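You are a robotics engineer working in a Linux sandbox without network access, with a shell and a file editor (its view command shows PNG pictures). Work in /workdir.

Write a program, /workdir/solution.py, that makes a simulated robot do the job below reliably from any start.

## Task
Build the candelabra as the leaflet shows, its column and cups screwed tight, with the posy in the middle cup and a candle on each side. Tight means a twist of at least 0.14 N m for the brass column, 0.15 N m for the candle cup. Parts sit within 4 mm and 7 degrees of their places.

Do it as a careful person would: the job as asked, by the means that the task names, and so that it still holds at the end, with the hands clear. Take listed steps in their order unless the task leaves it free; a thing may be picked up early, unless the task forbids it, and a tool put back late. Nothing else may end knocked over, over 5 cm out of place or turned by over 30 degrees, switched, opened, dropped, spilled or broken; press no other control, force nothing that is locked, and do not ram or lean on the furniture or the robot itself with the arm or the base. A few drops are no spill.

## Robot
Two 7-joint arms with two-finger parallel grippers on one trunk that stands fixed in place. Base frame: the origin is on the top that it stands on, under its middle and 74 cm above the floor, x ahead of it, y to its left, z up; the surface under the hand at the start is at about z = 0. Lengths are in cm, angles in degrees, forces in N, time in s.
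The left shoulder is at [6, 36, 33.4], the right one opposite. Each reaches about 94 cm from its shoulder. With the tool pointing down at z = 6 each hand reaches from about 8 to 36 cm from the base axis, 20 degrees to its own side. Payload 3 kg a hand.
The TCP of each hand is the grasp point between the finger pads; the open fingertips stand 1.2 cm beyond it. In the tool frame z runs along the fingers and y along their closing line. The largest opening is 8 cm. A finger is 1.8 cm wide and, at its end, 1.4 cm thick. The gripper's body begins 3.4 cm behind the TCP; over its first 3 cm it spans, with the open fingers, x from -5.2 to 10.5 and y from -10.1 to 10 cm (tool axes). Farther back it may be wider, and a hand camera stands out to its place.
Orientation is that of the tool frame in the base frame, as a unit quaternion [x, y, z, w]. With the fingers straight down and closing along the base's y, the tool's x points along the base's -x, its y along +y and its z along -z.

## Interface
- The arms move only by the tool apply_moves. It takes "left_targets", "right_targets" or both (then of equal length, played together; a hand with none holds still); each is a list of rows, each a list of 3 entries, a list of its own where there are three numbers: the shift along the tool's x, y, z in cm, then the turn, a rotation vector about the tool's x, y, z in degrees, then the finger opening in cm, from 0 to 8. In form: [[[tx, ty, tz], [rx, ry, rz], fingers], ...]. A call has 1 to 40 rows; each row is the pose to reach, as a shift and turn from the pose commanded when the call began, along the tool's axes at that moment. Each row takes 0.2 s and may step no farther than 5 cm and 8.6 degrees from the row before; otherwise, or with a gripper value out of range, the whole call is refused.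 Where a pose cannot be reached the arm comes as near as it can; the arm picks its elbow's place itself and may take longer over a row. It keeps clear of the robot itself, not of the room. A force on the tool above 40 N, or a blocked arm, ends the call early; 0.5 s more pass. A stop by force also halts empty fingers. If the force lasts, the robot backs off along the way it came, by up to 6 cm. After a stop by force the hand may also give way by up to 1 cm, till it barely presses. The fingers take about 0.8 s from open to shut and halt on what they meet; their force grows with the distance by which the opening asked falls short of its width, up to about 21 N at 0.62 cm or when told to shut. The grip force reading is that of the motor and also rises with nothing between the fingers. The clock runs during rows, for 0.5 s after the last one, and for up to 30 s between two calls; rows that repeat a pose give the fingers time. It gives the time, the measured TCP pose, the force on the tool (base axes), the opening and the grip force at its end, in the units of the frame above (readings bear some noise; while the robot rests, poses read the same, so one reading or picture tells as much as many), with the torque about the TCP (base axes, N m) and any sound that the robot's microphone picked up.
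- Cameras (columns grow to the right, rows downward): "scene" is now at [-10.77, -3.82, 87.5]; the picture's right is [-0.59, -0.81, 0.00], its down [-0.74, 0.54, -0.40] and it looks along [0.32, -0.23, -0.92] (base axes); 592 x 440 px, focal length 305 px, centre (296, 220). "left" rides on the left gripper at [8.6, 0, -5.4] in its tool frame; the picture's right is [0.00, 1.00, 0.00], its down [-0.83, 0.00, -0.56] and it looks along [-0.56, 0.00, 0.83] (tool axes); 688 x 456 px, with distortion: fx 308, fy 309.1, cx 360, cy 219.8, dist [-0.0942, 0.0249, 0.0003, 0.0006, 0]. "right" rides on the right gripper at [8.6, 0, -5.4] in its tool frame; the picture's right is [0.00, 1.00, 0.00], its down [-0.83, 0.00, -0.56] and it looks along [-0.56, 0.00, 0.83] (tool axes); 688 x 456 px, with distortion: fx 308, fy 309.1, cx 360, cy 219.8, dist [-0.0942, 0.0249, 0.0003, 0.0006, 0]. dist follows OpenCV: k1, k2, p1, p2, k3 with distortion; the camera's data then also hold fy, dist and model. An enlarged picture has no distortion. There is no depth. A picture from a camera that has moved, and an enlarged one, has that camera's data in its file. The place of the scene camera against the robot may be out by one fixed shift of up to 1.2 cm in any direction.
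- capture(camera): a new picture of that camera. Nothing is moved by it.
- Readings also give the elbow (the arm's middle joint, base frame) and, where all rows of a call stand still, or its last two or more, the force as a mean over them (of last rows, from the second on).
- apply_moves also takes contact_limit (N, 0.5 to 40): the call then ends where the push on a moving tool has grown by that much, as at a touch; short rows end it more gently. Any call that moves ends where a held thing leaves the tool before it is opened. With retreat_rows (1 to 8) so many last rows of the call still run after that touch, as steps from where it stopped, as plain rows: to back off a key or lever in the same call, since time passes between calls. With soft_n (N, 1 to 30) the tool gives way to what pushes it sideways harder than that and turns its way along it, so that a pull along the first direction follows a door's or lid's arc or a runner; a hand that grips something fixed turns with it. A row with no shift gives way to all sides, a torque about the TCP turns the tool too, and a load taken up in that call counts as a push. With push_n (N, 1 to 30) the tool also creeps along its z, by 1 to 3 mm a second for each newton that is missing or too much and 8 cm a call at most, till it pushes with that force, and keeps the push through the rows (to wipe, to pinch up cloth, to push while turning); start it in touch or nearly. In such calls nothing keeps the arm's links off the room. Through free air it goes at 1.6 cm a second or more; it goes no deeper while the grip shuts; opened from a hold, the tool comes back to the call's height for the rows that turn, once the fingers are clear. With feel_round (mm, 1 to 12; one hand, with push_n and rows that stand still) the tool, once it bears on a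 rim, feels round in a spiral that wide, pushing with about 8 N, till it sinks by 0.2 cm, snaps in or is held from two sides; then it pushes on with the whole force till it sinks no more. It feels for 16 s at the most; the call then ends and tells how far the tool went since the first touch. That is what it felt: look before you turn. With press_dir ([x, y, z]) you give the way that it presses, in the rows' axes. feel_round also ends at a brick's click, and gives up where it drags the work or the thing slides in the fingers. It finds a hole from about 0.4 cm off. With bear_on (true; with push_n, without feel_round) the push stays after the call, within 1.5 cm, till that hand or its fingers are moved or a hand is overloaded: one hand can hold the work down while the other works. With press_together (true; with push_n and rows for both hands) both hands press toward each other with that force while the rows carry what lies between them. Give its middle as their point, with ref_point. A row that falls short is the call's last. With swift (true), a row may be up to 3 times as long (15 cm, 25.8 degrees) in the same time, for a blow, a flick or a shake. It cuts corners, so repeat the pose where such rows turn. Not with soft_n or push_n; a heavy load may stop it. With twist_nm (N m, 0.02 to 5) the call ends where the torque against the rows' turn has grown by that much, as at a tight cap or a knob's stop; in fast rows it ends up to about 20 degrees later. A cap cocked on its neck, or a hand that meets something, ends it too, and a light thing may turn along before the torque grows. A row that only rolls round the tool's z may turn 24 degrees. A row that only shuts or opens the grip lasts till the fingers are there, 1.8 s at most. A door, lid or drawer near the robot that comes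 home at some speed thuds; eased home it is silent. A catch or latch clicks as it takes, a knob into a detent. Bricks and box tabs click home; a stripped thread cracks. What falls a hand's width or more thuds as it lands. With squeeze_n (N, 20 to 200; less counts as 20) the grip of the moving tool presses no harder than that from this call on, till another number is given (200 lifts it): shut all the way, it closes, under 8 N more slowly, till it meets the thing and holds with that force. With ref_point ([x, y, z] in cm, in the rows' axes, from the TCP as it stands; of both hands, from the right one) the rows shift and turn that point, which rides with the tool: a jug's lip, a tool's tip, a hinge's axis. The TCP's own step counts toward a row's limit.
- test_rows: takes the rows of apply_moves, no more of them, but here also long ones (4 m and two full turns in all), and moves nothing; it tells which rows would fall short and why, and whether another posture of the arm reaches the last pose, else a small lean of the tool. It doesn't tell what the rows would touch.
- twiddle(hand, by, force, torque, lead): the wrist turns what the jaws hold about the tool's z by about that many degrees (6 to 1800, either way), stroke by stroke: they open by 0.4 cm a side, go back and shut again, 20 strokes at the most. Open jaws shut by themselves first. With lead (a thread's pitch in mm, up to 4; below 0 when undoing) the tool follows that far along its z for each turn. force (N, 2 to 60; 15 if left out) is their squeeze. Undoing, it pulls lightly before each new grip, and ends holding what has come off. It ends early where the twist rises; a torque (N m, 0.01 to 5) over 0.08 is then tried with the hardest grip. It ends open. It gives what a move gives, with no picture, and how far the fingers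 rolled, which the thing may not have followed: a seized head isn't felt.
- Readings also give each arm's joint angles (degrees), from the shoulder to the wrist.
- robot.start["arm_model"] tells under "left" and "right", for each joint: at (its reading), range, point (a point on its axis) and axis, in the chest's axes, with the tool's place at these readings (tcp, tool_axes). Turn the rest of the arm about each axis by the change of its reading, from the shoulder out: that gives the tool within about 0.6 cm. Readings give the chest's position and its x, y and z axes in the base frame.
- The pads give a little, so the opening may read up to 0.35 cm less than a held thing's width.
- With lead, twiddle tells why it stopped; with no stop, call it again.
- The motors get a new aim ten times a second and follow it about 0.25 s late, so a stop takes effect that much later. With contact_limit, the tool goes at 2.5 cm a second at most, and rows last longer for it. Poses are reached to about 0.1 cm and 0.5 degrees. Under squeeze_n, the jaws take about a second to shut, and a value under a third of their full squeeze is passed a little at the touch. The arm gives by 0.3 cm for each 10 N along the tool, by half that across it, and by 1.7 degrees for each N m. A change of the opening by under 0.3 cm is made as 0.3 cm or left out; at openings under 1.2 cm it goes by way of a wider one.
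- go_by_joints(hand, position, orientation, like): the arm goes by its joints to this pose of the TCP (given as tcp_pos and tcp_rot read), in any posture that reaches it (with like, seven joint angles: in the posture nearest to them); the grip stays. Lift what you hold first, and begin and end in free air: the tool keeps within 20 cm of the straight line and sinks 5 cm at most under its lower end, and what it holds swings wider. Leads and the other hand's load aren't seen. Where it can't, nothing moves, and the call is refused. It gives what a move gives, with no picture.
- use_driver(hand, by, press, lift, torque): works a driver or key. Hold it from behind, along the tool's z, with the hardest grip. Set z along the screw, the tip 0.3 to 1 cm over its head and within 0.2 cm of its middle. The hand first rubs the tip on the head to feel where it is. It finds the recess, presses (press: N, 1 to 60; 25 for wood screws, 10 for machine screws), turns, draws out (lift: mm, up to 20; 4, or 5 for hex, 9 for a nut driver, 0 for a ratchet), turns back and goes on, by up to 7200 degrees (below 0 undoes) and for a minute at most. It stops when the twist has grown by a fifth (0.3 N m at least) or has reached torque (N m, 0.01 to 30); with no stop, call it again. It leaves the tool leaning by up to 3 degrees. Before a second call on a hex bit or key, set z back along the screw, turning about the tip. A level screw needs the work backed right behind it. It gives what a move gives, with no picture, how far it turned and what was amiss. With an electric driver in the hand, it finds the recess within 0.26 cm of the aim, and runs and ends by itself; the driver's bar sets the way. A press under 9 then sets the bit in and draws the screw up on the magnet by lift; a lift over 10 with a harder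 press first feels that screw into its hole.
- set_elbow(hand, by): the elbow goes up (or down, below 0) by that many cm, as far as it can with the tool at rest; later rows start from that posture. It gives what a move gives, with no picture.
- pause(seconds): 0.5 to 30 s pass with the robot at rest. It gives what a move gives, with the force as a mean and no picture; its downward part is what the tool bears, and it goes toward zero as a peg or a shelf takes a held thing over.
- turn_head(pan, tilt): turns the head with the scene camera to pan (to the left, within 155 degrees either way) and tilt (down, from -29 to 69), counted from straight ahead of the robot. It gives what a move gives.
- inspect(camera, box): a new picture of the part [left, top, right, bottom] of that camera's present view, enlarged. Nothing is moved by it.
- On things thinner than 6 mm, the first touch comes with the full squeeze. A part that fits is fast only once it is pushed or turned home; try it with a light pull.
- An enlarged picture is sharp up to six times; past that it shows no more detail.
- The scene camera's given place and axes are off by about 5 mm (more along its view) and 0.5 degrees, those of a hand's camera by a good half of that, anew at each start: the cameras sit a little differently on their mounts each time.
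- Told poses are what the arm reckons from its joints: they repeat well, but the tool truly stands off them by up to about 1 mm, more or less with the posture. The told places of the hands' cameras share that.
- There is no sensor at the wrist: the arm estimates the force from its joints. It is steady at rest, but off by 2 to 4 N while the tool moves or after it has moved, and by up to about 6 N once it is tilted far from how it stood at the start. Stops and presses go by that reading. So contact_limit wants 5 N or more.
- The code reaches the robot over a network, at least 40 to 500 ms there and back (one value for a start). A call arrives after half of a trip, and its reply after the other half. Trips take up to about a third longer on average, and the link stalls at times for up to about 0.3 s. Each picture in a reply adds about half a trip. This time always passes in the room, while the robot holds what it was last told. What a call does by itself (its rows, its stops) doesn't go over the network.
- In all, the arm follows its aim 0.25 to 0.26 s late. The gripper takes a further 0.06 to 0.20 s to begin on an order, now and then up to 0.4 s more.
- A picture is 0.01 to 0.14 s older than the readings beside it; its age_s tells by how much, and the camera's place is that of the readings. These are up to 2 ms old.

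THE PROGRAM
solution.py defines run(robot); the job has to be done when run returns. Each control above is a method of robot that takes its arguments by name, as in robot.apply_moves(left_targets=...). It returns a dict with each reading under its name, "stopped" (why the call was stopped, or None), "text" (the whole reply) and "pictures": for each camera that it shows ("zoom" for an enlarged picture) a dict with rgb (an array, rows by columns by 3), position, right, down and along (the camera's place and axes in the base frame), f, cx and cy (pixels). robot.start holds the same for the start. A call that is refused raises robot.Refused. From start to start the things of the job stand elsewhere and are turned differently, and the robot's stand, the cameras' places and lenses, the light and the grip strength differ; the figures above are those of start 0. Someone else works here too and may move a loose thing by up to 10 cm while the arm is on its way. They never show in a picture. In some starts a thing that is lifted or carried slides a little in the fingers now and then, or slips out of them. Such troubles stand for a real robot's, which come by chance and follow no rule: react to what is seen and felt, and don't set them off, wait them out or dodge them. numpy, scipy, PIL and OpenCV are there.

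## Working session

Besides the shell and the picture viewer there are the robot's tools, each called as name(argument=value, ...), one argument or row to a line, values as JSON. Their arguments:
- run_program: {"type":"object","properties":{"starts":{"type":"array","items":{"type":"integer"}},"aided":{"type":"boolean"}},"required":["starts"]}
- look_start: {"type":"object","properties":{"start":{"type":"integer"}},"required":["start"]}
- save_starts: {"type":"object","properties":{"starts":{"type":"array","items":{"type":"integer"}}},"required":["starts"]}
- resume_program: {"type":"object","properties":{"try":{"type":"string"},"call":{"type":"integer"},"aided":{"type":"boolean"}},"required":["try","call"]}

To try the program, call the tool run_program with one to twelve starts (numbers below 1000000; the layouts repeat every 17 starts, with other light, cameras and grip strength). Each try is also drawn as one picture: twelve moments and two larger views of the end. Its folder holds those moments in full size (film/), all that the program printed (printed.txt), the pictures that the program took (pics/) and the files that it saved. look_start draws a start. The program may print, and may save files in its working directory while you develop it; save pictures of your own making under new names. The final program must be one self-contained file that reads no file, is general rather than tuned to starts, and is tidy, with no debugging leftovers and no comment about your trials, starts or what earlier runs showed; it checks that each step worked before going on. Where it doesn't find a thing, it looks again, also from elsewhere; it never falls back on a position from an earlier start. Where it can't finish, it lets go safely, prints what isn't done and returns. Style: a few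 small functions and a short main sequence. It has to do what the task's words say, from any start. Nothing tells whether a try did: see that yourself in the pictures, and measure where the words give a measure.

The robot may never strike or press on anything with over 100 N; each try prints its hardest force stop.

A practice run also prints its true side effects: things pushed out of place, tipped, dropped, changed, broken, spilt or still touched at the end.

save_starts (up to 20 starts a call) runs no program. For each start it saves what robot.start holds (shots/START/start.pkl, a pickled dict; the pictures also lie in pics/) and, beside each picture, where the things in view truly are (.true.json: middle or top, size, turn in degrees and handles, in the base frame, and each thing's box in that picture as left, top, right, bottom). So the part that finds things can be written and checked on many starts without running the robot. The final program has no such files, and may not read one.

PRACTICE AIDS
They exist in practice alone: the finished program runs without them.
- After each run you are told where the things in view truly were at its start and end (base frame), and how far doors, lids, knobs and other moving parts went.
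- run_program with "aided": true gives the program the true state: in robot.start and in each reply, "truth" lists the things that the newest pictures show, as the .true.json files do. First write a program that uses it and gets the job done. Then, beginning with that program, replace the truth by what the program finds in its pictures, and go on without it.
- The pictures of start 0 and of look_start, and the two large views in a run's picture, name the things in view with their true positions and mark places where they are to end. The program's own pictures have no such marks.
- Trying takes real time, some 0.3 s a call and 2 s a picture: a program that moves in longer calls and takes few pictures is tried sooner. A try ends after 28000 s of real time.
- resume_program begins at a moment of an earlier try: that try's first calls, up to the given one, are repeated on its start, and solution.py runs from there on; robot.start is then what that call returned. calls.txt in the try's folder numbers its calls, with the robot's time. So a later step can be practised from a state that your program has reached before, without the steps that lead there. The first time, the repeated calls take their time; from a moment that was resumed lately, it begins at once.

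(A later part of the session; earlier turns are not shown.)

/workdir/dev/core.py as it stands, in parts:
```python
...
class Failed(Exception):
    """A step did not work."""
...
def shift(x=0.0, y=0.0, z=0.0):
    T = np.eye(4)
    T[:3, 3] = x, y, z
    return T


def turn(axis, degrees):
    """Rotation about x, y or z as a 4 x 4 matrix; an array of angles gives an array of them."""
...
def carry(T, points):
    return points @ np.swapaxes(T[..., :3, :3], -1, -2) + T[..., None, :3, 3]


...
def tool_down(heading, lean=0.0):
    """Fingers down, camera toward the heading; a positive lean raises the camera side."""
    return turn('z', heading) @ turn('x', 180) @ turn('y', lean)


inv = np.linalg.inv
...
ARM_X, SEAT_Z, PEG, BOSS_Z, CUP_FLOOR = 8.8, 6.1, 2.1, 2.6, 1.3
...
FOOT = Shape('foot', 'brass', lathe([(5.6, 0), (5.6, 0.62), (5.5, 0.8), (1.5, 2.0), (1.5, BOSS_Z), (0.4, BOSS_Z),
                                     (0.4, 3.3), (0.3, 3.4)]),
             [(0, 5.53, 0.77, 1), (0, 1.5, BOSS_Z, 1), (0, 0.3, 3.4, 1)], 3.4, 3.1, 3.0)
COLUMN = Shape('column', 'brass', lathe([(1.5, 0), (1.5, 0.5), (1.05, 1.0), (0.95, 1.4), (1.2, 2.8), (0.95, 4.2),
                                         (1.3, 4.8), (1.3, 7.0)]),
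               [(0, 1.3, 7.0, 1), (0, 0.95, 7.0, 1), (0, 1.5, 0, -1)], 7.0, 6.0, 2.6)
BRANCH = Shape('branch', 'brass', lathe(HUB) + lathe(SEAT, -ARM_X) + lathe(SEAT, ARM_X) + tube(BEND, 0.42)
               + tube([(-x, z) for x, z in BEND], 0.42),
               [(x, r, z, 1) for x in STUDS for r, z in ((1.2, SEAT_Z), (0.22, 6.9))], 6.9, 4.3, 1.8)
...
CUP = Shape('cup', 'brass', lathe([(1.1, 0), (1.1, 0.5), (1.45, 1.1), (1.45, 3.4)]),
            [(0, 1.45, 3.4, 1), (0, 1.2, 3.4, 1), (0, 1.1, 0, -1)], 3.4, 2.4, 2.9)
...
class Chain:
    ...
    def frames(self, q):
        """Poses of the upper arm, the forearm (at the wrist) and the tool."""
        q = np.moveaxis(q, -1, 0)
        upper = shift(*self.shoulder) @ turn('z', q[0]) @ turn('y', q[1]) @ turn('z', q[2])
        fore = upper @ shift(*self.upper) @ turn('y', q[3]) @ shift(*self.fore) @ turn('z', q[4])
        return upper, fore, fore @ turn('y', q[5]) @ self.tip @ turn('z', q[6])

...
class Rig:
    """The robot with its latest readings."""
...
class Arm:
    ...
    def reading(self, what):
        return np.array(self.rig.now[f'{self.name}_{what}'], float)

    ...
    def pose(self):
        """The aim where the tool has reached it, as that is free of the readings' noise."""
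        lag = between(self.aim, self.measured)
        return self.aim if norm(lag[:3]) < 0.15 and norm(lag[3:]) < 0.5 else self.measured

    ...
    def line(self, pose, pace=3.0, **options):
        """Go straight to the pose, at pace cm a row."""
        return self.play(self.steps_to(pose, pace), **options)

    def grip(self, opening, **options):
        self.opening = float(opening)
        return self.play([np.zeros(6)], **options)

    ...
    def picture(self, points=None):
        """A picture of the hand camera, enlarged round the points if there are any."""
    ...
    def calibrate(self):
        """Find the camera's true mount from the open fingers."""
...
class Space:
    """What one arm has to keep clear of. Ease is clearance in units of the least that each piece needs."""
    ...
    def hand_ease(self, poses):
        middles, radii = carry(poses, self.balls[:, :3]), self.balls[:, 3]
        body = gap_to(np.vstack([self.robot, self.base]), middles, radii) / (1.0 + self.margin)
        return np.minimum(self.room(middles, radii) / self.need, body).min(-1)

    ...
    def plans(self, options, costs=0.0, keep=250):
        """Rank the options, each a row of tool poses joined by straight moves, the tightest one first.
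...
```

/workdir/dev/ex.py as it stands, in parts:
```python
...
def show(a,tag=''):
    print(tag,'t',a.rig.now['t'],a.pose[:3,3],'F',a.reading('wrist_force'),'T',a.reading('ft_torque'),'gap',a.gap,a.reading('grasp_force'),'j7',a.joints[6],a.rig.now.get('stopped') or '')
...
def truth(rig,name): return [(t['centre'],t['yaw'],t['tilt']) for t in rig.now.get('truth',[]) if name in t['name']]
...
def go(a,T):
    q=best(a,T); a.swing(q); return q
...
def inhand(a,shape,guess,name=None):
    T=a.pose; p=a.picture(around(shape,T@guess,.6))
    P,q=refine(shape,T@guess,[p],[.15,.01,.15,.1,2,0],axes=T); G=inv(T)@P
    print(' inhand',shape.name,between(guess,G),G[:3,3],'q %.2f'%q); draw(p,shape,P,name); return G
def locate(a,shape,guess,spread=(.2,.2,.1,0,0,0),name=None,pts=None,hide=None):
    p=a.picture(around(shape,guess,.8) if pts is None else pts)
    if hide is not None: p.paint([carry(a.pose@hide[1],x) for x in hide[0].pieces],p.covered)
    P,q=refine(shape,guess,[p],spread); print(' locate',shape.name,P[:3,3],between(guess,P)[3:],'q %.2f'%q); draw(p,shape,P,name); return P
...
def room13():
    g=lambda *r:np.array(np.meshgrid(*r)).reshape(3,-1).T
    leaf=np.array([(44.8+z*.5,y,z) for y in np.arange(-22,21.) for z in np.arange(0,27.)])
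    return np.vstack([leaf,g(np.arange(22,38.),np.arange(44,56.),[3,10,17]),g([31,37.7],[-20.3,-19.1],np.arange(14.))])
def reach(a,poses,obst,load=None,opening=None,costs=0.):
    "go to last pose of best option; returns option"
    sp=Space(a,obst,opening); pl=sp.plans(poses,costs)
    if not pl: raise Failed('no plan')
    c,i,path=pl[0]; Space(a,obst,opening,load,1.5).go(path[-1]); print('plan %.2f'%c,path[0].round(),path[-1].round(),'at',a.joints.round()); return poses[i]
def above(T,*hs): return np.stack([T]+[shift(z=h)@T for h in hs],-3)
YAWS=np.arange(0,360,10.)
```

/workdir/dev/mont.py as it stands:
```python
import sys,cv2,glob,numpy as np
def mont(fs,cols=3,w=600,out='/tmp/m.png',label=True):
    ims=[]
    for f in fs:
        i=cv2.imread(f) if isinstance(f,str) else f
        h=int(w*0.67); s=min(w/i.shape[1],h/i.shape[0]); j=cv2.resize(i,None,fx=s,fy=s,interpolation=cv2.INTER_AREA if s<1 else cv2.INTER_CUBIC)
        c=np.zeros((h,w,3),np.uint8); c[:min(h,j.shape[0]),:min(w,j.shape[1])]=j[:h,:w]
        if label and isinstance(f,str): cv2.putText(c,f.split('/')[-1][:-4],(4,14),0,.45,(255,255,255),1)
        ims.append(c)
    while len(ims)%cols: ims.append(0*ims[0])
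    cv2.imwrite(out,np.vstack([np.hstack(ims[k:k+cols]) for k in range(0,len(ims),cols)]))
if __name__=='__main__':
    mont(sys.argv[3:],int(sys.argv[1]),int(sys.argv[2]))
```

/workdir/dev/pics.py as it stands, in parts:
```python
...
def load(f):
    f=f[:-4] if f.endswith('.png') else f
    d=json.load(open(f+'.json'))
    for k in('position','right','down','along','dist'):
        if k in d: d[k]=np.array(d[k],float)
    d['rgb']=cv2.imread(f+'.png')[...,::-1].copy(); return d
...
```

```bash
cd /workdir
python3 dev/mont.py 4 400 shots/{4,5,6,13,16,1,9,14}/pics/000_scene.png; python3 - <<'EOF'
import json
for s in (4,5,6,13,16):
    for t in json.load(open(f'/workdir/shots/{s}/pics/000_scene.true.json')) if True else []:
        pass
EOF
cat shots/13/pics/000_scene.true.json | head -c 1500
```

```text
{"time_s": 0.0, "things": [{"name": "candelabra foot", "centre": [24.8, -2.1, 1.7], "size": [11.2, 11.2, 3.4], "yaw": -92.0, "tilt": 0, "foot_top_z": [0.0, 3.4], "box": [309, 200, 336, 226]}, {"name": "candelabra branch", "centre": [41.5, 0.9, 1.3], "size": [20.0, 2.6, 6.9], "yaw": -91.0, "tilt": 92, "foot_top_z": [-0.1, 2.7], "box": [300, 165, 345, 182]}, {"name": "drip dish", "centre": [21.7, 32.5, 2.2], "size": [5.2, 5.2, 1.1], "yaw": 90.0, "tilt": 0, "foot_top_z": [1.6, 2.7], "box": [232, 196, 245, 208]}, {"name": "drip dish", "centre": [28.7, 32.5, 2.2], "size": [5.2, 5.2, 1.1], "yaw": 90.0, "tilt": 0, "foot_top_z": [1.6, 2.7], "box": [237, 182, 250, 193]}, {"name": "drip dish", "centre": [35.7, 32.5, 2.2], "size": [5.2, 5.2, 1.1], "yaw": 90.0, "tilt": 0, "foot_top_z": [1.6, 2.7], "box": [242, 168, 254, 179]}, {"name": "short dinner candle", "centre": [31.0, -20.3, 7.1], "size": [2.1, 2.1, 12.5], "yaw": 100.0, "tilt": 0, "foot_top_z": [0.8, 13.3], "box": [366, 193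, 379, 208]}, {"name": "short dinner candle", "centre": [37.7, -19.1, 7.1], "size": [2.1, 2.1, 12.5], "yaw": 100.0, "tilt": 0, "foot_top_z": [0.8, 13.3], "box": [365, 177, 378, 193]}, {"name": "taped posy", "centre": [6.0, -17.1, 1.9], "size": [5.7, 5.5, 9.4], "yaw": -154.0, "tilt": 78, "foot_top_z": [-2.9, 6.7], "box": [341, 257, 366, 271]}, {"name": "brass column", "centre": [23.7, 13.7, 1.4], "size": [3.0, 3.0, 7.0], "yaw": 107.0, "tilt": 92, "foot_top_z": [-0.2, 3.0], "box": [275, 203, 293, 211]}, {"name": "
```

View /tmp/m.png

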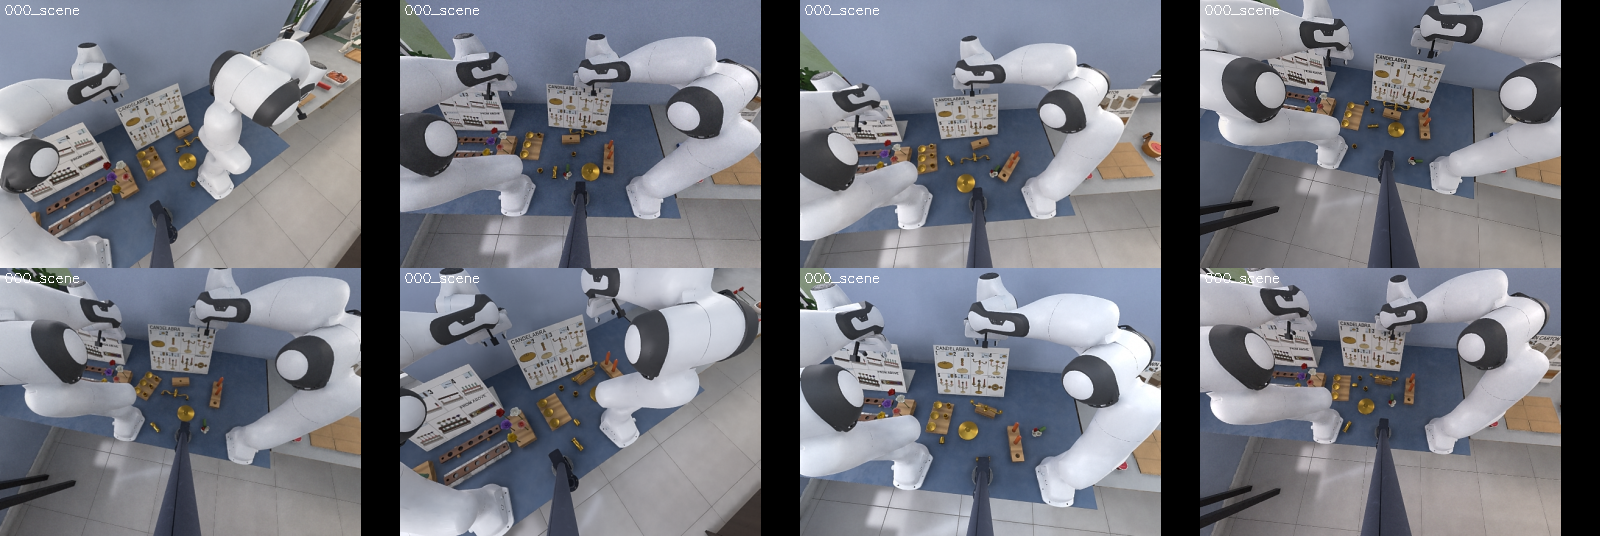

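```bash
cd /workdir && python3 - <<'EOF'
import json,glob
ab={'candelabra foot':'F','candelabra branch':'B','drip dish':'d','short dinner candle':'k','taped posy':'P','brass column':'C','candle cup':'u','branch holder':'H','candelabra leaflet':'L','parts board':'W','candle holder block':'K'}
for s in range(17):
    seen={}
    for f in glob.glob(f'shots/{s}/pics/*.true.json'):
        for t in json.load(open(f))['things']:
            if t['name'] in ab: seen[(ab[t['name']],tuple(t['centre']))]=t
    print(s,' '.join(f"{k[0]}({t['centre'][0]:.0f},{t['centre'][1]:.0f}"+(f";{t['yaw']:.0f}" if k[0] in 'BCPL' or t['tilt']>5 else '')+(f"/{t['tilt']}" if t['tilt']>2 and k[0] not in 'CL' else '')+(f" z{t['centre'][2]}" if k[0] in 'B' else '')+')' for k,t in sorted(seen.items())))
EOF
cat > solution.py <<'EOF'
import sys; sys.path.insert(0,'/workdir/dev')
from ex import *
def run(robot):
    rig=resume(robot); L,a=rig.arms; O=room13(); a.opening=8
    a.line(shift(z=10)@a.aim); a.grip(8); a.calibrate(); L.calibrate()
    reach(a,above((shift(31,0,16)@tool_down(0,20))[None]),O); a.picture(); print(truth(rig,'branch'))
    a.picture(np.array([(37,-10,0),(46,12,0)]))
EOF
cat >> dev/ex.py <<'EOF'
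import pickle
def resume(robot,s=13):
    old=pickle.load(open(f'/workdir/shots/{s}/start.pkl','rb'))
    for k,v in old['pictures'].items(): robot.start['pictures'].setdefault(k,v)
    rig=Rig(robot)
    for a in rig.arms: a.opening=8. if a.gap>7.5 else (0. if a.reading('grasp_force')>10 else a.gap)
    return rig
EOF
```

```text
0 B(28,-38;5 z3.5) C(12,-16;-42) F(24,-22) H(36,-24) K(25,-49) L(52,-33;-93) d(11,-0) d(18,1) d(25,3) k(25,-49) k(31,-46) u(12,-7) u(26,-4) u(34,-12)
1 B(39,-38;-83 z4.4) C(5,-12;-171) F(24,-39) H(39,-38) K(31,-54) L(56,-28;-96) d(22,-8) d(29,-8) d(36,-8) k(31,-54) k(38,-54) u(16,-18;94/90) u(30,-26) u(38,-21)
2 B(29,2;-92 z3.5) C(4,15;-117) F(15,-2) L(56,0;-87) P(9,-18;113/78) d(25,24) d(32,25) d(39,25) k(26,-26) k(32,-23) u(14,19) u(17,12) u(41,16)
3 B(32,-5;-79 z4.4) C(17,0;-179) F(16,-13) K(32,-30) L(52,4;-93) P(4,-20;-86/78) d(18,27) d(25,25) d(32,24) k(32,-30) k(38,-26) u(17,20) u(21,10) u(31,17)
4 B(30,-36;-91/92 z1.3) C(27,-48;168) F(20,-29) K(22,-62) L(54,-26;-90) P(7,-50;75/78) d(25,-5) d(32,-6) d(39,-6) k(22,-62) k(28,-60) u(6,-23) u(31,-12) u(38,-13)
5 B(42,-1;87/92 z1.3) C(14,16;2) F(15,-6) L(56,2;-96) P(15,8;-76/78) d(26,37) d(33,36) d(40,36) k(24,-18) k(30,-18) u(15,25) u(26,5) u(39,29)
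6 B(28,1;-86/92 z1.3) C(27,17;-146) F(12,7) P(18,-12;-118/78) d(23,35) d(30,36) d(37,37) k(20,-21) k(26,-25) u(24,28) u(31,29) u(38,30)
7 B(31,14;-159 z3.5) C(11,-2;112) F(24,0) L(56,12;-88) P(6,-13;-106) d(26,36) d(32,33) d(39,31) k(16,-12) k(23,-11) u(4,20) u(30,27) u(36,24)
8 B(43,10;93 z3.5) C(28,10;-104) F(17,-4) L(57,-1;-88) P(10,-21;29/79) d(23,36) d(30,34) d(37,33) k(32,-17) k(39,-18) u(22,18) u(27,-2) u(35,26)
9 B(36,1;-107 z4.4) C(8,0;97) F(23,10) L(56,12;-88) P(26,-30;-131/78) d(23,31) d(30,31) d(36,30) k(18,-16) k(25,-15) u(16,24;92/90) u(29,24) u(36,24)
10 B(36,6;-93 z4.4) C(11,-6;-172) F(24,7) H(36,6) L(57,8;-97) P(9,5;94/78) d(26,30) d(33,30) d(40,30) k(31,-15) k(38,-15) u(10,23) u(31,23) u(40,23)
11 B(36,-1;-124 z4.4) C(13,15;60) F(15,2) L(56,8;-92) P(12,-16;167/79) d(22,37) d(28,35) d(35,33) k(26,-17) k(32,-19) u(20,30) u(26,28) u(35,26)
12 B(41,-12;-82 z3.5) C(12,11;176) F(22,-3) L(57,-13;-88) P(21,-36;-89/78) d(24,26) d(31,27) d(38,27) k(20,-19) k(27,-20) u(24,20) u(28,8) u(38,20)
13 B(42,1;-91/92 z1.3) C(24,14;107) F(25,-2) L(54,-1;-91) P(6,-17;-154/78) d(22,32) d(29,32) d(36,32) k(31,-20) k(38,-19) u(7,22) u(35,17) u(40,22)
14 B(37,2;-96 z4.4) C(2,23;-24) F(17,13) L(56,12;-92) P(22,-4;-77/78) d(22,35) d(29,35) d(36,36) k(30,-16) k(37,-17) u(29,14) u(32,22;-176/90) u(37,19)
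15 B(18,-5;170 z3.5) C(14,19;-6) F(11,10) L(55,6;-95) P(8,-21;-147/78) d(23,33) d(30,33) d(37,32) k(26,-15) k(33,-14) u(22,26) u(28,9) u(36,25)
16 B(28,10;-92/92 z1.3) C(2,18;54) F(15,1) P(9,-12;-69/78) d(25,37) d(31,34) d(38,32) k(32,-18) k(39,-18) u(22,30) u(29,28) u(36,26)
```

resume_program(
  try="013_start13",
  call=47,
  aided=true,
)

```text
start 13: the program ran to its end; ended at 154 s after 12 calls; force stops 0; side effects: none; picture: runs/015_start13/film.png
truly, at the start (base frame, cm): candelabra foot middle [24.8, -2.1, 1.7], turned -92.0 degrees; candelabra branch middle [41.5, 0.9, 1.3], turned -91.0 degrees; drip dish middle [21.7, 32.5, 2.2], turned 90.0 degrees; drip dish middle [28.7, 32.5, 2.2], turned 90.0 degrees; drip dish middle [35.7, 32.5, 2.2], turned 90.0 degrees; short dinner candle middle [31.0, -20.3, 7.1], turned 100.0 degrees; short dinner candle middle [37.7, -19.1, 7.1], turned 100.0 degrees; taped posy middle [6.0, -17.1, 1.9], turned -154.0 degrees; brass column middle [23.7, 13.7, 1.4], turned 107.0 degrees; candle cup middle [7.3, 22.2, 1.7], turned 167.0 degrees; candle cup middle [34.8, 16.7, 1.7], turned -98.0 degrees; candle cup middle [39.8, 21.9, 1.7], turned 30.0 degrees; white rose middle [31.8, 46.0, 8.9], turned 90.0 degrees; red ranunculus middle [35.4, 52.0, 8.7], turned 90.0 degrees; candelabra leaflet middle [54.4, -1.2, 13.3], turned -91.0 degrees; purple rose middle [28.3, 52.0, 8.9], turned 90.0 degrees
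truly, at the end (base frame, cm): candelabra foot middle [24.7, -2.2, 1.7], turned -95.0 degrees; candelabra branch middle [41.5, 0.9, 1.3], turned -91.0 degrees; drip dish middle [21.7, 32.5, 2.2], turned 90.0 degrees; drip dish middle [28.7, 32.5, 2.2], turned 90.0 degrees; drip dish middle [35.7, 32.5, 2.2], turned 90.0 degrees; short dinner candle middle [31.0, -20.3, 7.1], turned 100.0 degrees; short dinner candle middle [37.7, -19.1, 7.1], turned 100.0 degrees; taped posy middle [6.0, -17.1, 1.9], turned -154.0 degrees; brass column middle [24.7, -2.2, 6.1], turned 70.0 degrees; candle cup middle [7.3, 22.2, 1.7], turned 167.0 degrees; candle cup middle [34.8, 16.7, 1.7], turned -98.0 degrees; candle cup middle [39.8, 21.9, 1.7], turned 30.0 degrees; branch holder middle [35.1, 2.7, 1.5], turned -95.0 degrees; candelabra leaflet middle [54.4, -1.2, 13.3], turned -91.0 degrees; candle holder block middle [31.0, -20.3, 1.5], turned -80.0 degrees; purple rose middle [28.3, 52.0, 8.9], turned 90.0 degrees
plan 1.73 [ 41.  -2.  15. 153. -43.  23. -85.] [ 41.  -2.  15. 153. -43.  23. -85.] at [ 35.  -2.  20. 153. -44.  23. -85.]
[([41.5, 0.9, 1.3], -91.0, 92), ([35.1, 2.7, 1.5], -95.0, 0)]
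```

```bash
cd /workdir && ls runs/015_start13/pics | grep png | tail -3; python3 dev/mont.py 2 780 $(ls runs/015_start13/pics/*.png | tail -2)
```

```text
068_zoom.png
071_right.png
072_zoom.png
```

View /tmp/m.png

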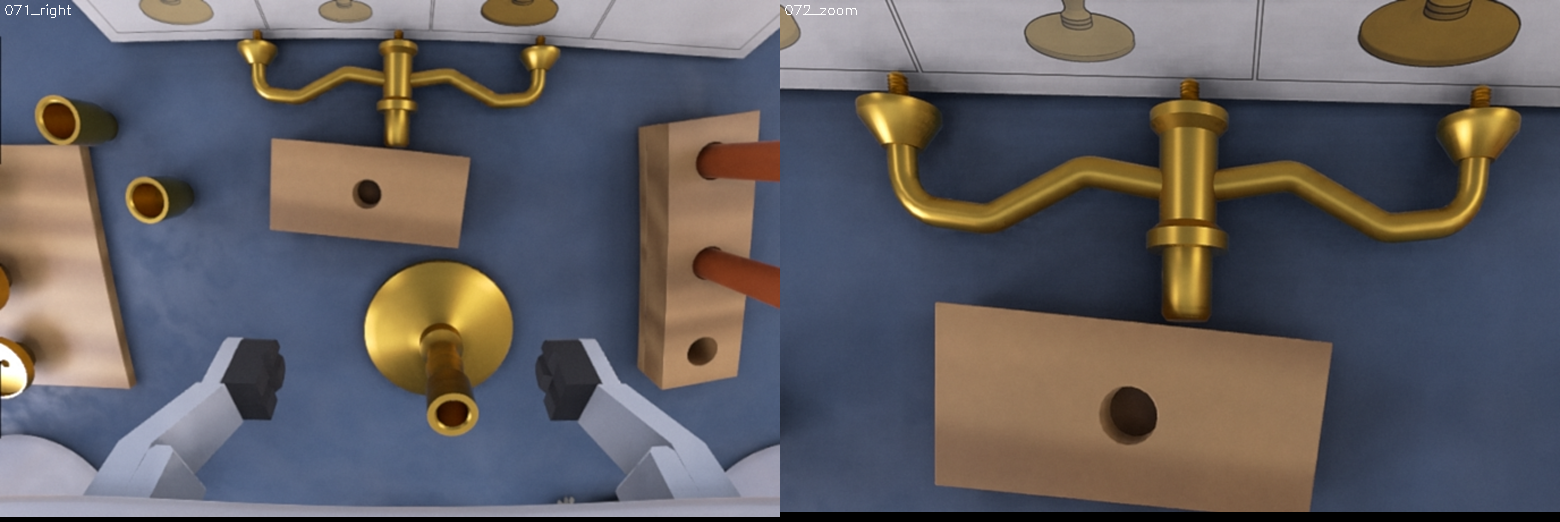

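```bash
cd /workdir
cat > dev/w1.py <<'EOF'
from ex import *
@dataclass(eq=False)
class Part:
    shape: Shape
    pose: np.ndarray
    @property
    def cloud(self): return carry(self.pose,self.shape.cloud)
def grip_at(z,lean=0.,back=0.,az=0.): return turn('z',az)@shift(z=z)@tool_down(0,lean)@shift(z=-back)
def pick(a,part,Gs,obst,opening,lift=6,costs=0.,spread=(.2,.2,.1,0,0,0),tag='p'):
    T=part.pose@np.array(Gs)
    opts=np.stack([T,T@shift(z=-3),T@shift(z=-7),shift(z=lift)@T],1)
    O=np.vstack([obst,part.cloud]); pl=Space(a,O,opening).plans(opts,costs)
    if not pl: raise Failed('no pick')
    c,i,path=pl[0]; G=Gs[i]; print('pick',part.shape.name,a.name,i,'%.2f'%c,path[0].round())
    Space(a,O,max(opening,a.opening),None,1.5).go(path[2]); a.grip(8)
    old=part.pose; part.pose=locate(a,part.shape,part.pose,spread,name=tag+'_loc.png')
    a.opening=opening; T=part.pose@G; a.line(T@shift(z=-3)); a.line(T,contact_limit=8); a.grip(0); show(a,'shut')
    a.line(shift(z=lift)@T,pace=1); show(a,'lift')
    return inv(G)
def place(a,part,H,targets,obst,hover=5,costs=0.):
    T=targets@inv(H); opts=np.stack([T,T@shift(z=-5),shift(z=2.5)@T,shift(z=hover)@T],1)
    pl=Space(a,obst,min(8,a.gap+2)).plans(opts,costs)
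    if not pl: raise Failed('no place')
    c,i,path=pl[0]; print('place',i,'%.2f'%c,path[0].round())
    Space(a,obst,a.gap,carry(H,part.shape.cloud),1.5).go(path[-1]); return targets[i]
def lying(x,y,z,hd,shape,tilt=92,spin=0): return shift(x,y,z)@turn('z',hd)@turn('y',tilt)@turn('z',spin)@shift(z=-shape.height/2)
def box(x,y,yaw,l,w,h):
    g=np.array(np.meshgrid(np.arange(-l/2,l/2+.1,.5),np.arange(-w/2,w/2+.1,.5),[h/2,h])).reshape(3,-1).T
    return carry(shift(x,y,0)@turn('z',yaw),g)
EOF
cat > solution.py <<'EOF'
import sys; sys.path.insert(0,'/workdir/dev')
from w1 import *
def run(robot):
    rig=resume(robot); L,a=rig.arms; a.grip(8); a.calibrate()
    F=shift(24.75,-2.2,0); C=F@shift(z=2.6)
    O=np.vstack([room13(),carry(F,FOOT.cloud),carry(C,COLUMN.cloud),box(35.1,2.7,-95,10,5,3),box(28.7,29.5,0,21,14,.8)]+[carry(shift(x,y,0),CUP.cloud) for x,y in ((7.3,22.2),(34.8,16.7),(39.8,21.9))])
    B=Part(BRANCH,lying(41.5,.9,1.3,-1,BRANCH,spin=90))
    Gs=[grip_at(2.5,l,.2,az) for az in (90,270) for l in (-120,-110,-100,-90,90,100,110,120)]
    H=pick(a,B,Gs,O,4.5,12,spread=(.2,.2,.05,0,0,1),tag='a')
    H=inhand(a,BRANCH,H,'a_in.png')
    Q=place(a,B,H,np.array([lying(18,14,1.3,hd,BRANCH,spin=90) for hd in (-50,130)]),O)
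    T=Q@inv(H); a.line(shift(z=1)@T); a.line(shift(z=-.4)@T,contact_limit=6); show(a,'down'); a.grip(4.5); a.line(a.aim@shift(z=-7))
    B.pose=Q; print(Q[:3,3])
    Gs=[grip_at(5.95,l,.5,az) for az in (90,270) for l in (-65,65)]
    H=pick(a,B,Gs,O,4.5,12,spread=(.2,.2,.05,0,0,1),tag='b')
    H=inhand(a,BRANCH,H,'b_in.png')
    Q=place(a,B,H,C@shift(z=7-PEG)@turn('z',YAWS),O,hover=5,costs=abs(np.cos(np.radians(YAWS)))*2)
    H=inhand(a,BRANCH,H,'c_in.png'); a.picture(); print(truth(rig,'branch'),truth(rig,'column'))
    C=locate(a,COLUMN,C,(.2,.2,.05,0,0,0),name='c_loc.png',hide=(BRANCH,H))
    Q[:2,3]=C[:2,3]; T=Q@inv(H); a.line(shift(z=2.6)@T); a.picture(); a.line(shift(z=-.3)@T,contact_limit=8); show(a,'in'); print((a.pose@H)[:3,3])
    a.picture(); a.grip(4.5); a.line(a.aim@shift(z=-7)); a.picture(); print(truth(rig,'branch'))
EOF
tail -2 runs/015_start13/calls.txt
```

```text
58 153.5 s capture
59 153.6 s inspect
```

resume_program(
  try="015_start13",
  call=59,
  aided=true,
)

```text
start 13: the program crashed; ended at 175 s after 18 calls; force stops 0; side effects: none; picture: runs/016_start13/film.png
truly, at the start (base frame, cm): candelabra foot middle [24.8, -2.1, 1.7], turned -92.0 degrees; candelabra branch middle [41.5, 0.9, 1.3], turned -91.0 degrees; drip dish middle [21.7, 32.5, 2.2], turned 90.0 degrees; drip dish middle [28.7, 32.5, 2.2], turned 90.0 degrees; drip dish middle [35.7, 32.5, 2.2], turned 90.0 degrees; short dinner candle middle [31.0, -20.3, 7.1], turned 100.0 degrees; short dinner candle middle [37.7, -19.1, 7.1], turned 100.0 degrees; taped posy middle [6.0, -17.1, 1.9], turned -154.0 degrees; brass column middle [23.7, 13.7, 1.4], turned 107.0 degrees; candle cup middle [7.3, 22.2, 1.7], turned 167.0 degrees; candle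 cup middle [34.8, 16.7, 1.7], turned -98.0 degrees; candle cup middle [39.8, 21.9, 1.7], turned 30.0 degrees; white rose middle [31.8, 46.0, 8.9], turned 90.0 degrees; red ranunculus middle [35.4, 52.0, 8.7], turned 90.0 degrees; candelabra leaflet middle [54.4, -1.2, 13.3], turned -91.0 degrees; purple rose middle [28.3, 52.0, 8.9], turned 90.0 degrees
truly, at the end (base frame, cm): candelabra foot middle [24.7, -2.2, 1.7], turned -95.0 degrees; candelabra branch middle [17.9, 14.1, 1.3], turned 41.0 degrees; drip dish middle [21.7, 32.5, 2.2], turned 90.0 degrees; drip dish middle [28.7, 32.5, 2.2], turned 90.0 degrees; drip dish middle [35.7, 32.5, 2.2], turned 90.0 degrees; short dinner candle middle [31.0, -20.3, 7.1], turned 100.0 degrees; short dinner candle middle [37.7, -19.1, 7.1], turned 100.0 degrees; taped posy middle [6.0, -17.1, 1.9], turned -154.0 degrees; candle cup middle [7.3, 22.2, 1.7], turned 167.0 degrees; candle cup middle [34.8, 16.7, 1.7], turned -98.0 degrees; candle cup middle [39.8, 21.9, 1.7], turned 30.0 degrees; parts board middle [28.7, 29.5, 0.8], turned -90.0 degrees; branch holder middle [35.1, 2.7, 1.5], turned -95.0 degrees; purple rose middle [28.3, 52.0, 8.9], turned 90.0 degrees; white rose middle [31.8, 46.0, 8.9], turned 90.0 degrees; red ranunculus middle [35.4, 52.0, 8.7], turned 90.0 degrees
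pick branch right 3 2.47 [ 35.  31.  10. 132. -11.  19.  55.]
 locate branch [38.06  0.91  1.43] [ 0.   -0.23  0.01] q 0.82
shut t 164.8 [40.56  0.86  1.54] F [-1.3  1.5  0.2] T [0.05 0.01 0.12] gap 2.52 37.0 j7 54.7 
lift t 167.8 [40.56  0.86 13.54] F [-1.1  1.1 -2.9] T [-0.14  0.06 -0.1 ] gap 2.52 37.5 j7 49.7 
 inhand branch [-0.    0.06 -0.06  0.84 -0.   -0.01] [ 2.56 -0.    0.14] q 0.89
place 1 2.50 [ 45.  35.  26. 130. -41.  24. -25.]
down t 172.9 [18.63 13.36  1.58] F [-0.5  1.6 -3.9] T [-0.13 -0.08 -0.05] gap 2.52 36.8 j7 -25.2 stopped in row 1 (right hand): the force on the tool changed by as much as was asked; the commanded pose now lies on the row's line, as far along as the tool got
[20.22 11.36  1.42]
Traceback (most recent call last):
  File "solution.py", line 15, in run
    H=pick(a,B,Gs,O,4.5,12,spread=(.2,.2,.05,0,0,1),tag='b')
  File "/workdir/dev/w1.py", line 13, in pick
    if not pl: raise Failed('no pick')
               ^^^^^^^^^^^^^^^^^^^^^^^
core.Failed: no pick
```

```bash
cd /workdir && cat > /tmp/t.py <<'EOF'
from w1 import *
class R: start=pickle.load(open('shots/13/start.pkl','rb'))
rig=Rig(R); L,a=rig.arms
rig.now['left_joint angles']=[-29.2,-53.0,-0.9,152.6,-0.6,80.3,0.1]; L.aim=L.chain.frames(L.joints)[2]
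F=shift(24.75,-2.2,0); C=F@shift(z=2.6)
O=np.vstack([room13(),carry(F,FOOT.cloud),carry(C,COLUMN.cloud),box(35.1,2.7,-95,10,5,3),box(28.7,29.5,0,21,14,.8)]+[carry(shift(x,y,0),CUP.cloud) for x,y in ((7.3,22.2),(34.8,16.7),(39.8,21.9))])
B=Part(BRANCH,lying(18,14,1.3,130,BRANCH,spin=90))
for z,back in ((5.95,.5),(5.95,0),(2.4,.3)):
  for l in (-80,-65,-50,50,65,80):
   for az in (90,270):
    T=B.pose@grip_at(z,l,back,az)
    if T[2,2]>0: continue
    opts=np.stack([T,T@shift(z=-3),T@shift(z=-7),shift(z=12)@T])[None]
    print(z,back,l,az,Space(a,B.cloud,4.5).hand_ease(opts),Space(a,O,4.5).hand_ease(opts),len(Space(a,O,4.5).plans(opts)))
EOF
./py /tmp/t.py
```

```text
5.95 0.5 -80 90 [[1.05 4.16 2.72 4.6 ]] [[4.57 4.16 2.72 4.6 ]] 10
5.95 0.5 -65 90 [[ 0.08 -1.4  -3.75 -1.5 ]] [[ 0.08 -1.4  -3.75 -1.5 ]] 0
5.95 0.5 -50 90 [[-3.87 -4.82 -6.9  -6.03]] [[-3.87 -4.82 -6.9  -6.03]] 0
5.95 0.5 50 270 [[-3.87 -4.82 -6.9  -6.03]] [[-3.87 -4.82 -6.9  -6.03]] 0
5.95 0.5 65 270 [[ 0.08 -1.4  -3.75 -1.5 ]] [[-2.8  -1.4  -3.75 -1.5 ]] 0
5.95 0.5 80 270 [[1.05 3.44 2.72 4.25]] [[1.69 3.44 2.72 4.25]] 11
5.95 0 -80 90 [[0.49 4.39 2.86 4.59]] [[0.49 4.39 2.86 4.59]] 0
5.95 0 -65 90 [[-0.05 -1.2  -3.4  -1.37]] [[ 0.17 -1.2  -3.4  -1.37]] 0
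5.95 0 -50 90 [[-3.65 -4.49 -6.76 -5.71]] [[-3.65 -4.49 -6.76 -5.71]] 0
5.95 0 50 270 [[-4.19 -4.49 -6.76 -5.71]] [[-4.19 -4.49 -6.76 -5.71]] 0
5.95 0 65 270 [[-0.05 -1.2  -3.4  -1.37]] [[-2.89 -1.2  -3.4  -1.37]] 0
5.95 0 80 270 [[0.49 3.34 2.86 4.38]] [[0.49 3.34 2.86 4.38]] 0
2.4 0.3 -80 90 [[3.97 5.33 6.17 7.97]] [[3.97 5.33 6.17 7.97]] 10
2.4 0.3 -65 90 [[ 2.95  1.92 -0.71  1.83]] [[ 3.41  1.92 -0.71  1.83]] 0
2.4 0.3 -50 90 [[-0.87 -2.52 -5.33 -3.07]] [[-0.87 -2.52 -5.33 -3.07]] 0
2.4 0.3 50 270 [[-3.47 -2.52 -5.33 -3.07]] [[-3.47 -2.52 -5.33 -3.07]] 0
2.4 0.3 65 270 [[ 2.56  1.92 -0.71  1.83]] [[ 0.43  1.76 -0.71  1.83]] 0
2.4 0.3 80 270 [[3.97 5.33 6.17 7.68]] [[3.97 5.33 6.17 7.68]] 10
```

```bash
cd /workdir && python3 - <<'EOF'
s=open('solution.py').read().split('\n')
s=s[:5]+["    B=Part(BRANCH,lying(17.9,14.1,1.3,131,BRANCH,spin=90))","    Gs=[grip_at(5.95,l,.5,az) for az in (90,270) for l in (-75,75)]"]+s[14:]
open('solution.py','w').write('\n'.join(s))
EOF
cat solution.py; tail -1 runs/016_start13/calls.txt
```

```text
import sys; sys.path.insert(0,'/workdir/dev')
from w1 import *
def run(robot):
    rig=resume(robot); L,a=rig.arms; a.grip(8); a.calibrate()
    F=shift(24.75,-2.2,0); C=F@shift(z=2.6)
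    B=Part(BRANCH,lying(17.9,14.1,1.3,131,BRANCH,spin=90))
    Gs=[grip_at(5.95,l,.5,az) for az in (90,270) for l in (-75,75)]
    H=pick(a,B,Gs,O,4.5,12,spread=(.2,.2,.05,0,0,1),tag='b')
    H=inhand(a,BRANCH,H,'b_in.png')
    Q=place(a,B,H,C@shift(z=7-PEG)@turn('z',YAWS),O,hover=5,costs=abs(np.cos(np.radians(YAWS)))*2)
    H=inhand(a,BRANCH,H,'c_in.png'); a.picture(); print(truth(rig,'branch'),truth(rig,'column'))
    C=locate(a,COLUMN,C,(.2,.2,.05,0,0,0),name='c_loc.png',hide=(BRANCH,H))
    Q[:2,3]=C[:2,3]; T=Q@inv(H); a.line(shift(z=2.6)@T); a.picture(); a.line(shift(z=-.3)@T,contact_limit=8); show(a,'in'); print((a.pose@H)[:3,3])
    a.picture(); a.grip(4.5); a.line(a.aim@shift(z=-7)); a.picture(); print(truth(rig,'branch'))
77 175.1 s apply_moves
```

resume_program(
  try="016_start13",
  call=77,
  aided=true,
)

```text
start 13: the program crashed; ended at 177 s after 4 calls; force stops 0; side effects: none; picture: runs/017_start13/film.png
truly, at the start (base frame, cm): candelabra foot middle [24.8, -2.1, 1.7], turned -92.0 degrees; candelabra branch middle [41.5, 0.9, 1.3], turned -91.0 degrees; drip dish middle [21.7, 32.5, 2.2], turned 90.0 degrees; drip dish middle [28.7, 32.5, 2.2], turned 90.0 degrees; drip dish middle [35.7, 32.5, 2.2], turned 90.0 degrees; short dinner candle middle [31.0, -20.3, 7.1], turned 100.0 degrees; short dinner candle middle [37.7, -19.1, 7.1], turned 100.0 degrees; taped posy middle [6.0, -17.1, 1.9], turned -154.0 degrees; brass column middle [23.7, 13.7, 1.4], turned 107.0 degrees; candle cup middle [7.3, 22.2, 1.7], turned 167.0 degrees; candle cup middle [34.8, 16.7, 1.7], turned -98.0 degrees; candle cup middle [39.8, 21.9, 1.7], turned 30.0 degrees; white rose middle [31.8, 46.0, 8.9], turned 90.0 degrees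; red ranunculus middle [35.4, 52.0, 8.7], turned 90.0 degrees; candelabra leaflet middle [54.4, -1.2, 13.3], turned -91.0 degrees; purple rose middle [28.3, 52.0, 8.9], turned 90.0 degrees
truly, at the end (base frame, cm): candelabra foot middle [24.7, -2.2, 1.7], turned -95.0 degrees; candelabra branch middle [17.9, 14.1, 1.3], turned 41.0 degrees; drip dish middle [21.7, 32.5, 2.2], turned 90.0 degrees; drip dish middle [28.7, 32.5, 2.2], turned 90.0 degrees; drip dish middle [35.7, 32.5, 2.2], turned 90.0 degrees; short dinner candle middle [31.0, -20.3, 7.1], turned 100.0 degrees; short dinner candle middle [37.7, -19.1, 7.1], turned 100.0 degrees; taped posy middle [6.0, -17.1, 1.9], turned -154.0 degrees; candle cup middle [7.3, 22.2, 1.7], turned 167.0 degrees; candle cup middle [34.8, 16.7, 1.7], turned -98.0 degrees; candle cup middle [39.8, 21.9, 1.7], turned 30.0 degrees; parts board middle [28.7, 29.5, 0.8], turned -90.0 degrees; branch holder middle [35.1, 2.7, 1.5], turned -95.0 degrees; purple rose middle [28.3, 52.0, 8.9], turned 90.0 degrees; white rose middle [31.8, 46.0, 8.9], turned 90.0 degrees; red ranunculus middle [35.4, 52.0, 8.7], turned 90.0 degrees
Traceback (most recent call last):
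  File "solution.py", line 8, in run
    H=pick(a,B,Gs,O,4.5,12,spread=(.2,.2,.05,0,0,1),tag='b')
                  ^
NameError: name 'O' is not defined
```

```bash
cd /workdir && sed -i '5a\    O=np.vstack([room13(),carry(F,FOOT.cloud),carry(C,COLUMN.cloud),box(35.1,2.7,-95,10,5,3),box(28.7,29.5,0,21,14,.8)]+[carry(shift(x,y,0),CUP.cloud) for x,y in ((7.3,22.2),(34.8,16.7),(39.8,21.9))])' solution.py
```

```text
(no output)
```

resume_program(
  try="016_start13",
  call=77,
  aided=true,
)

```text
start 13: the program crashed; ended at 177 s after 4 calls; force stops 0; side effects: none; picture: runs/018_start13/film.png
truly, at the start (base frame, cm): candelabra foot middle [24.8, -2.1, 1.7], turned -92.0 degrees; candelabra branch middle [41.5, 0.9, 1.3], turned -91.0 degrees; drip dish middle [21.7, 32.5, 2.2], turned 90.0 degrees; drip dish middle [28.7, 32.5, 2.2], turned 90.0 degrees; drip dish middle [35.7, 32.5, 2.2], turned 90.0 degrees; short dinner candle middle [31.0, -20.3, 7.1], turned 100.0 degrees; short dinner candle middle [37.7, -19.1, 7.1], turned 100.0 degrees; taped posy middle [6.0, -17.1, 1.9], turned -154.0 degrees; brass column middle [23.7, 13.7, 1.4], turned 107.0 degrees; candle cup middle [7.3, 22.2, 1.7], turned 167.0 degrees; candle cup middle [34.8, 16.7, 1.7], turned -98.0 degrees; candle cup middle [39.8, 21.9, 1.7], turned 30.0 degrees; white rose middle [31.8, 46.0, 8.9], turned 90.0 degrees; red ranunculus middle [35.4, 52.0, 8.7], turned 90.0 degrees; candelabra leaflet middle [54.4, -1.2, 13.3], turned -91.0 degrees; purple rose middle [28.3, 52.0, 8.9], turned 90.0 degrees
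truly, at the end (base frame, cm): candelabra foot middle [24.7, -2.2, 1.7], turned -95.0 degrees; candelabra branch middle [17.9, 14.1, 1.3], turned 41.0 degrees; drip dish middle [21.7, 32.5, 2.2], turned 90.0 degrees; drip dish middle [28.7, 32.5, 2.2], turned 90.0 degrees; drip dish middle [35.7, 32.5, 2.2], turned 90.0 degrees; short dinner candle middle [31.0, -20.3, 7.1], turned 100.0 degrees; short dinner candle middle [37.7, -19.1, 7.1], turned 100.0 degrees; taped posy middle [6.0, -17.1, 1.9], turned -154.0 degrees; candle cup middle [7.3, 22.2, 1.7], turned 167.0 degrees; candle cup middle [34.8, 16.7, 1.7], turned -98.0 degrees; candle cup middle [39.8, 21.9, 1.7], turned 30.0 degrees; parts board middle [28.7, 29.5, 0.8], turned -90.0 degrees; branch holder middle [35.1, 2.7, 1.5], turned -95.0 degrees; purple rose middle [28.3, 52.0, 8.9], turned 90.0 degrees; white rose middle [31.8, 46.0, 8.9], turned 90.0 degrees; red ranunculus middle [35.4, 52.0, 8.7], turned 90.0 degrees
Traceback (most recent call last):
  File "solution.py", line 9, in run
    H=pick(a,B,Gs,O,4.5,12,spread=(.2,.2,.05,0,0,1),tag='b')
  File "/workdir/dev/w1.py", line 13, in pick
    if not pl: raise Failed('no pick')
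               ^^^^^^^^^^^^^^^^^^^^^^^
core.Failed: no pick
```

```bash
cd /workdir && sed -i 's/for l in (-75,75)/for l in (-80,80,-85,85)/' solution.py
```

```text
(no output)
```

resume_program(
  try="016_start13",
  call=77,
  aided=true,
)

```text
start 13: the program crashed; ended at 178 s after 9 calls; force stops 0; side effects: none; picture: runs/019_start13/film.png
truly, at the start (base frame, cm): candelabra foot middle [24.8, -2.1, 1.7], turned -92.0 degrees; candelabra branch middle [41.5, 0.9, 1.3], turned -91.0 degrees; drip dish middle [21.7, 32.5, 2.2], turned 90.0 degrees; drip dish middle [28.7, 32.5, 2.2], turned 90.0 degrees; drip dish middle [35.7, 32.5, 2.2], turned 90.0 degrees; short dinner candle middle [31.0, -20.3, 7.1], turned 100.0 degrees; short dinner candle middle [37.7, -19.1, 7.1], turned 100.0 degrees; taped posy middle [6.0, -17.1, 1.9], turned -154.0 degrees; brass column middle [23.7, 13.7, 1.4], turned 107.0 degrees; candle cup middle [7.3, 22.2, 1.7], turned 167.0 degrees; candle cup middle [34.8, 16.7, 1.7], turned -98.0 degrees; candle cup middle [39.8, 21.9, 1.7], turned 30.0 degrees; white rose middle [31.8, 46.0, 8.9], turned 90.0 degrees; red ranunculus middle [35.4, 52.0, 8.7], turned 90.0 degrees; candelabra leaflet middle [54.4, -1.2, 13.3], turned -91.0 degrees; purple rose middle [28.3, 52.0, 8.9], turned 90.0 degrees
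truly, at the end (base frame, cm): candelabra foot middle [24.7, -2.2, 1.7], turned -95.0 degrees; candelabra branch middle [17.9, 14.1, 1.3], turned 41.0 degrees; drip dish middle [21.7, 32.5, 2.2], turned 90.0 degrees; drip dish middle [28.7, 32.5, 2.2], turned 90.0 degrees; drip dish middle [35.7, 32.5, 2.2], turned 90.0 degrees; short dinner candle middle [31.0, -20.3, 7.1], turned 100.0 degrees; short dinner candle middle [37.7, -19.1, 7.1], turned 100.0 degrees; taped posy middle [6.0, -17.1, 1.9], turned -154.0 degrees; candle cup middle [7.3, 22.2, 1.7], turned 167.0 degrees; candle cup middle [34.8, 16.7, 1.7], turned -98.0 degrees; candle cup middle [39.8, 21.9, 1.7], turned 30.0 degrees; parts board middle [28.7, 29.5, 0.8], turned -90.0 degrees; branch holder middle [35.1, 2.7, 1.5], turned -95.0 degrees; purple rose middle [28.3, 52.0, 8.9], turned 90.0 degrees; white rose middle [31.8, 46.0, 8.9], turned 90.0 degrees; red ranunculus middle [35.4, 52.0, 8.7], turned 90.0 degrees
^^^^^^^^^^^^^^^^^^^^^^^^^^^^^^^^
  File "/workdir/dev/core.py", line 471, in call
    raise Failed(f'{control} was refused: {refusal}')
core.Failed: go_by_joints was refused: it found no way there; nothing moved

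During handling of the above exception, another exception occurred:

Traceback (most recent call last):
  File "/workdir/dev/core.py", line 469, in call
    reply = getattr(self.robot, control)(**arguments)
Refused: it found no way there; nothing moved

During handling of the above exception, another exception occurred:

Traceback (most recent call last):
  File "solution.py", line 9, in run
    H=pick(a,B,Gs,O,4.5,12,spread=(.2,.2,.05,0,0,1),tag='b')
  File "/workdir/dev/w1.py", line 15, in pick
    Space(a,O,max(opening,a.opening),None,1.5).go(path[2]); a.grip(8)
    ~~~~~~~~~~~~~~~~~~~~~~~~~~~~~~~~~~~~~~~~~~~~~^^^^^^^^^
  File "/workdir/dev/core.py", line 707, in go
    self.hop(q)
    ~~~~~~~~^^^
  File "/workdir/dev/core.py", line 700, in hop
    return self.hop(goal, depth + 1)
           ~~~~~~~~^^^^^^^^^^^^^^^^^
  File "/workdir/dev/core.py", line 700, in hop
    return self.hop(goal, depth + 1)
           ~~~~~~~~^^^^^^^^^^^^^^^^^
  File "/workdir/dev/core.py", line 700, in hop
    return self.hop(goal, depth + 1)
           ~~~~~~~~^^^^^^^^^^^^^^^^^
  File "/workdir/dev/core.py", line 696, in hop
    stop = self.arm.swing(q)
  File "/workdir/dev/core.py", line 532, in swing
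    stop = self.rig.call('go_by_joints', hand=self.name, position=pose[:3, 3].tolist(),
           ~~~~~~~~~~~~~^^^^^^^^^^^^^^^^^^^^^^^^^^^^^^^^^^^^^^^^^^^^^^^^^^^^^^^^^^^^^^^
  File "/workdir/dev/core.py", line 471, in call
    raise Failed(f'{control} was refused: {refusal}')
core.Failed: go_by_joints was refused: it found no way there; nothing moved
```

```bash
cd /workdir && head -3 runs/019_start13/printed.txt; tail -7 runs/019_start13/calls.txt; cat > /tmp/t2.py <<'EOF'
import json,glob
f=sorted(glob.glob('/workdir/runs/019_start13/pics/*right.json'))[-1]; print(f, open(f).read()[:400])
EOF
python3 /tmp/t2.py; ls runs/019_start13 runs/019_start13/film
```

```text
pick branch right 0 4.23 [ 44.  41.  35. 120. -50.  44. -15.]
Traceback (most recent call last):
  File "/workdir/dev/core.py", line 469, in call
76 173.9 s apply_moves
77 175.1 s apply_moves
78 176.2 s apply_moves
79 176.3 s capture
80 176.4 s inspect
81 176.6 s inspect
82 177.9 s go_by_joints
/workdir/runs/019_start13/pics/098_right.json {"position": [23.86, 6.95, 14.18], "right": [-0.7647, -0.6445, 0.0055], "down": [-0.5384, 0.6435, 0.544], "along": [-0.3541, 0.4131, -0.8391], "f": 308.0, "cx": 360.0, "cy": 219.8, "fy": 309.1, "dist": [-0.0942, 0.0249, 0.0003, 0.0006, 0], "model": "radial", "age_s": 0.071}
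runs/019_start13:
calls.txt
film
film.png
pics
printed.txt
solution.py

runs/019_start13/film:
00_174s.png
01_174s.png
02_174s.png
03_174s.png
04_174s.png
05_174s.png
06_178s.png
07_178s.png
08_178s.png
09_178s.png
10_178s.png
11_178s.png
```

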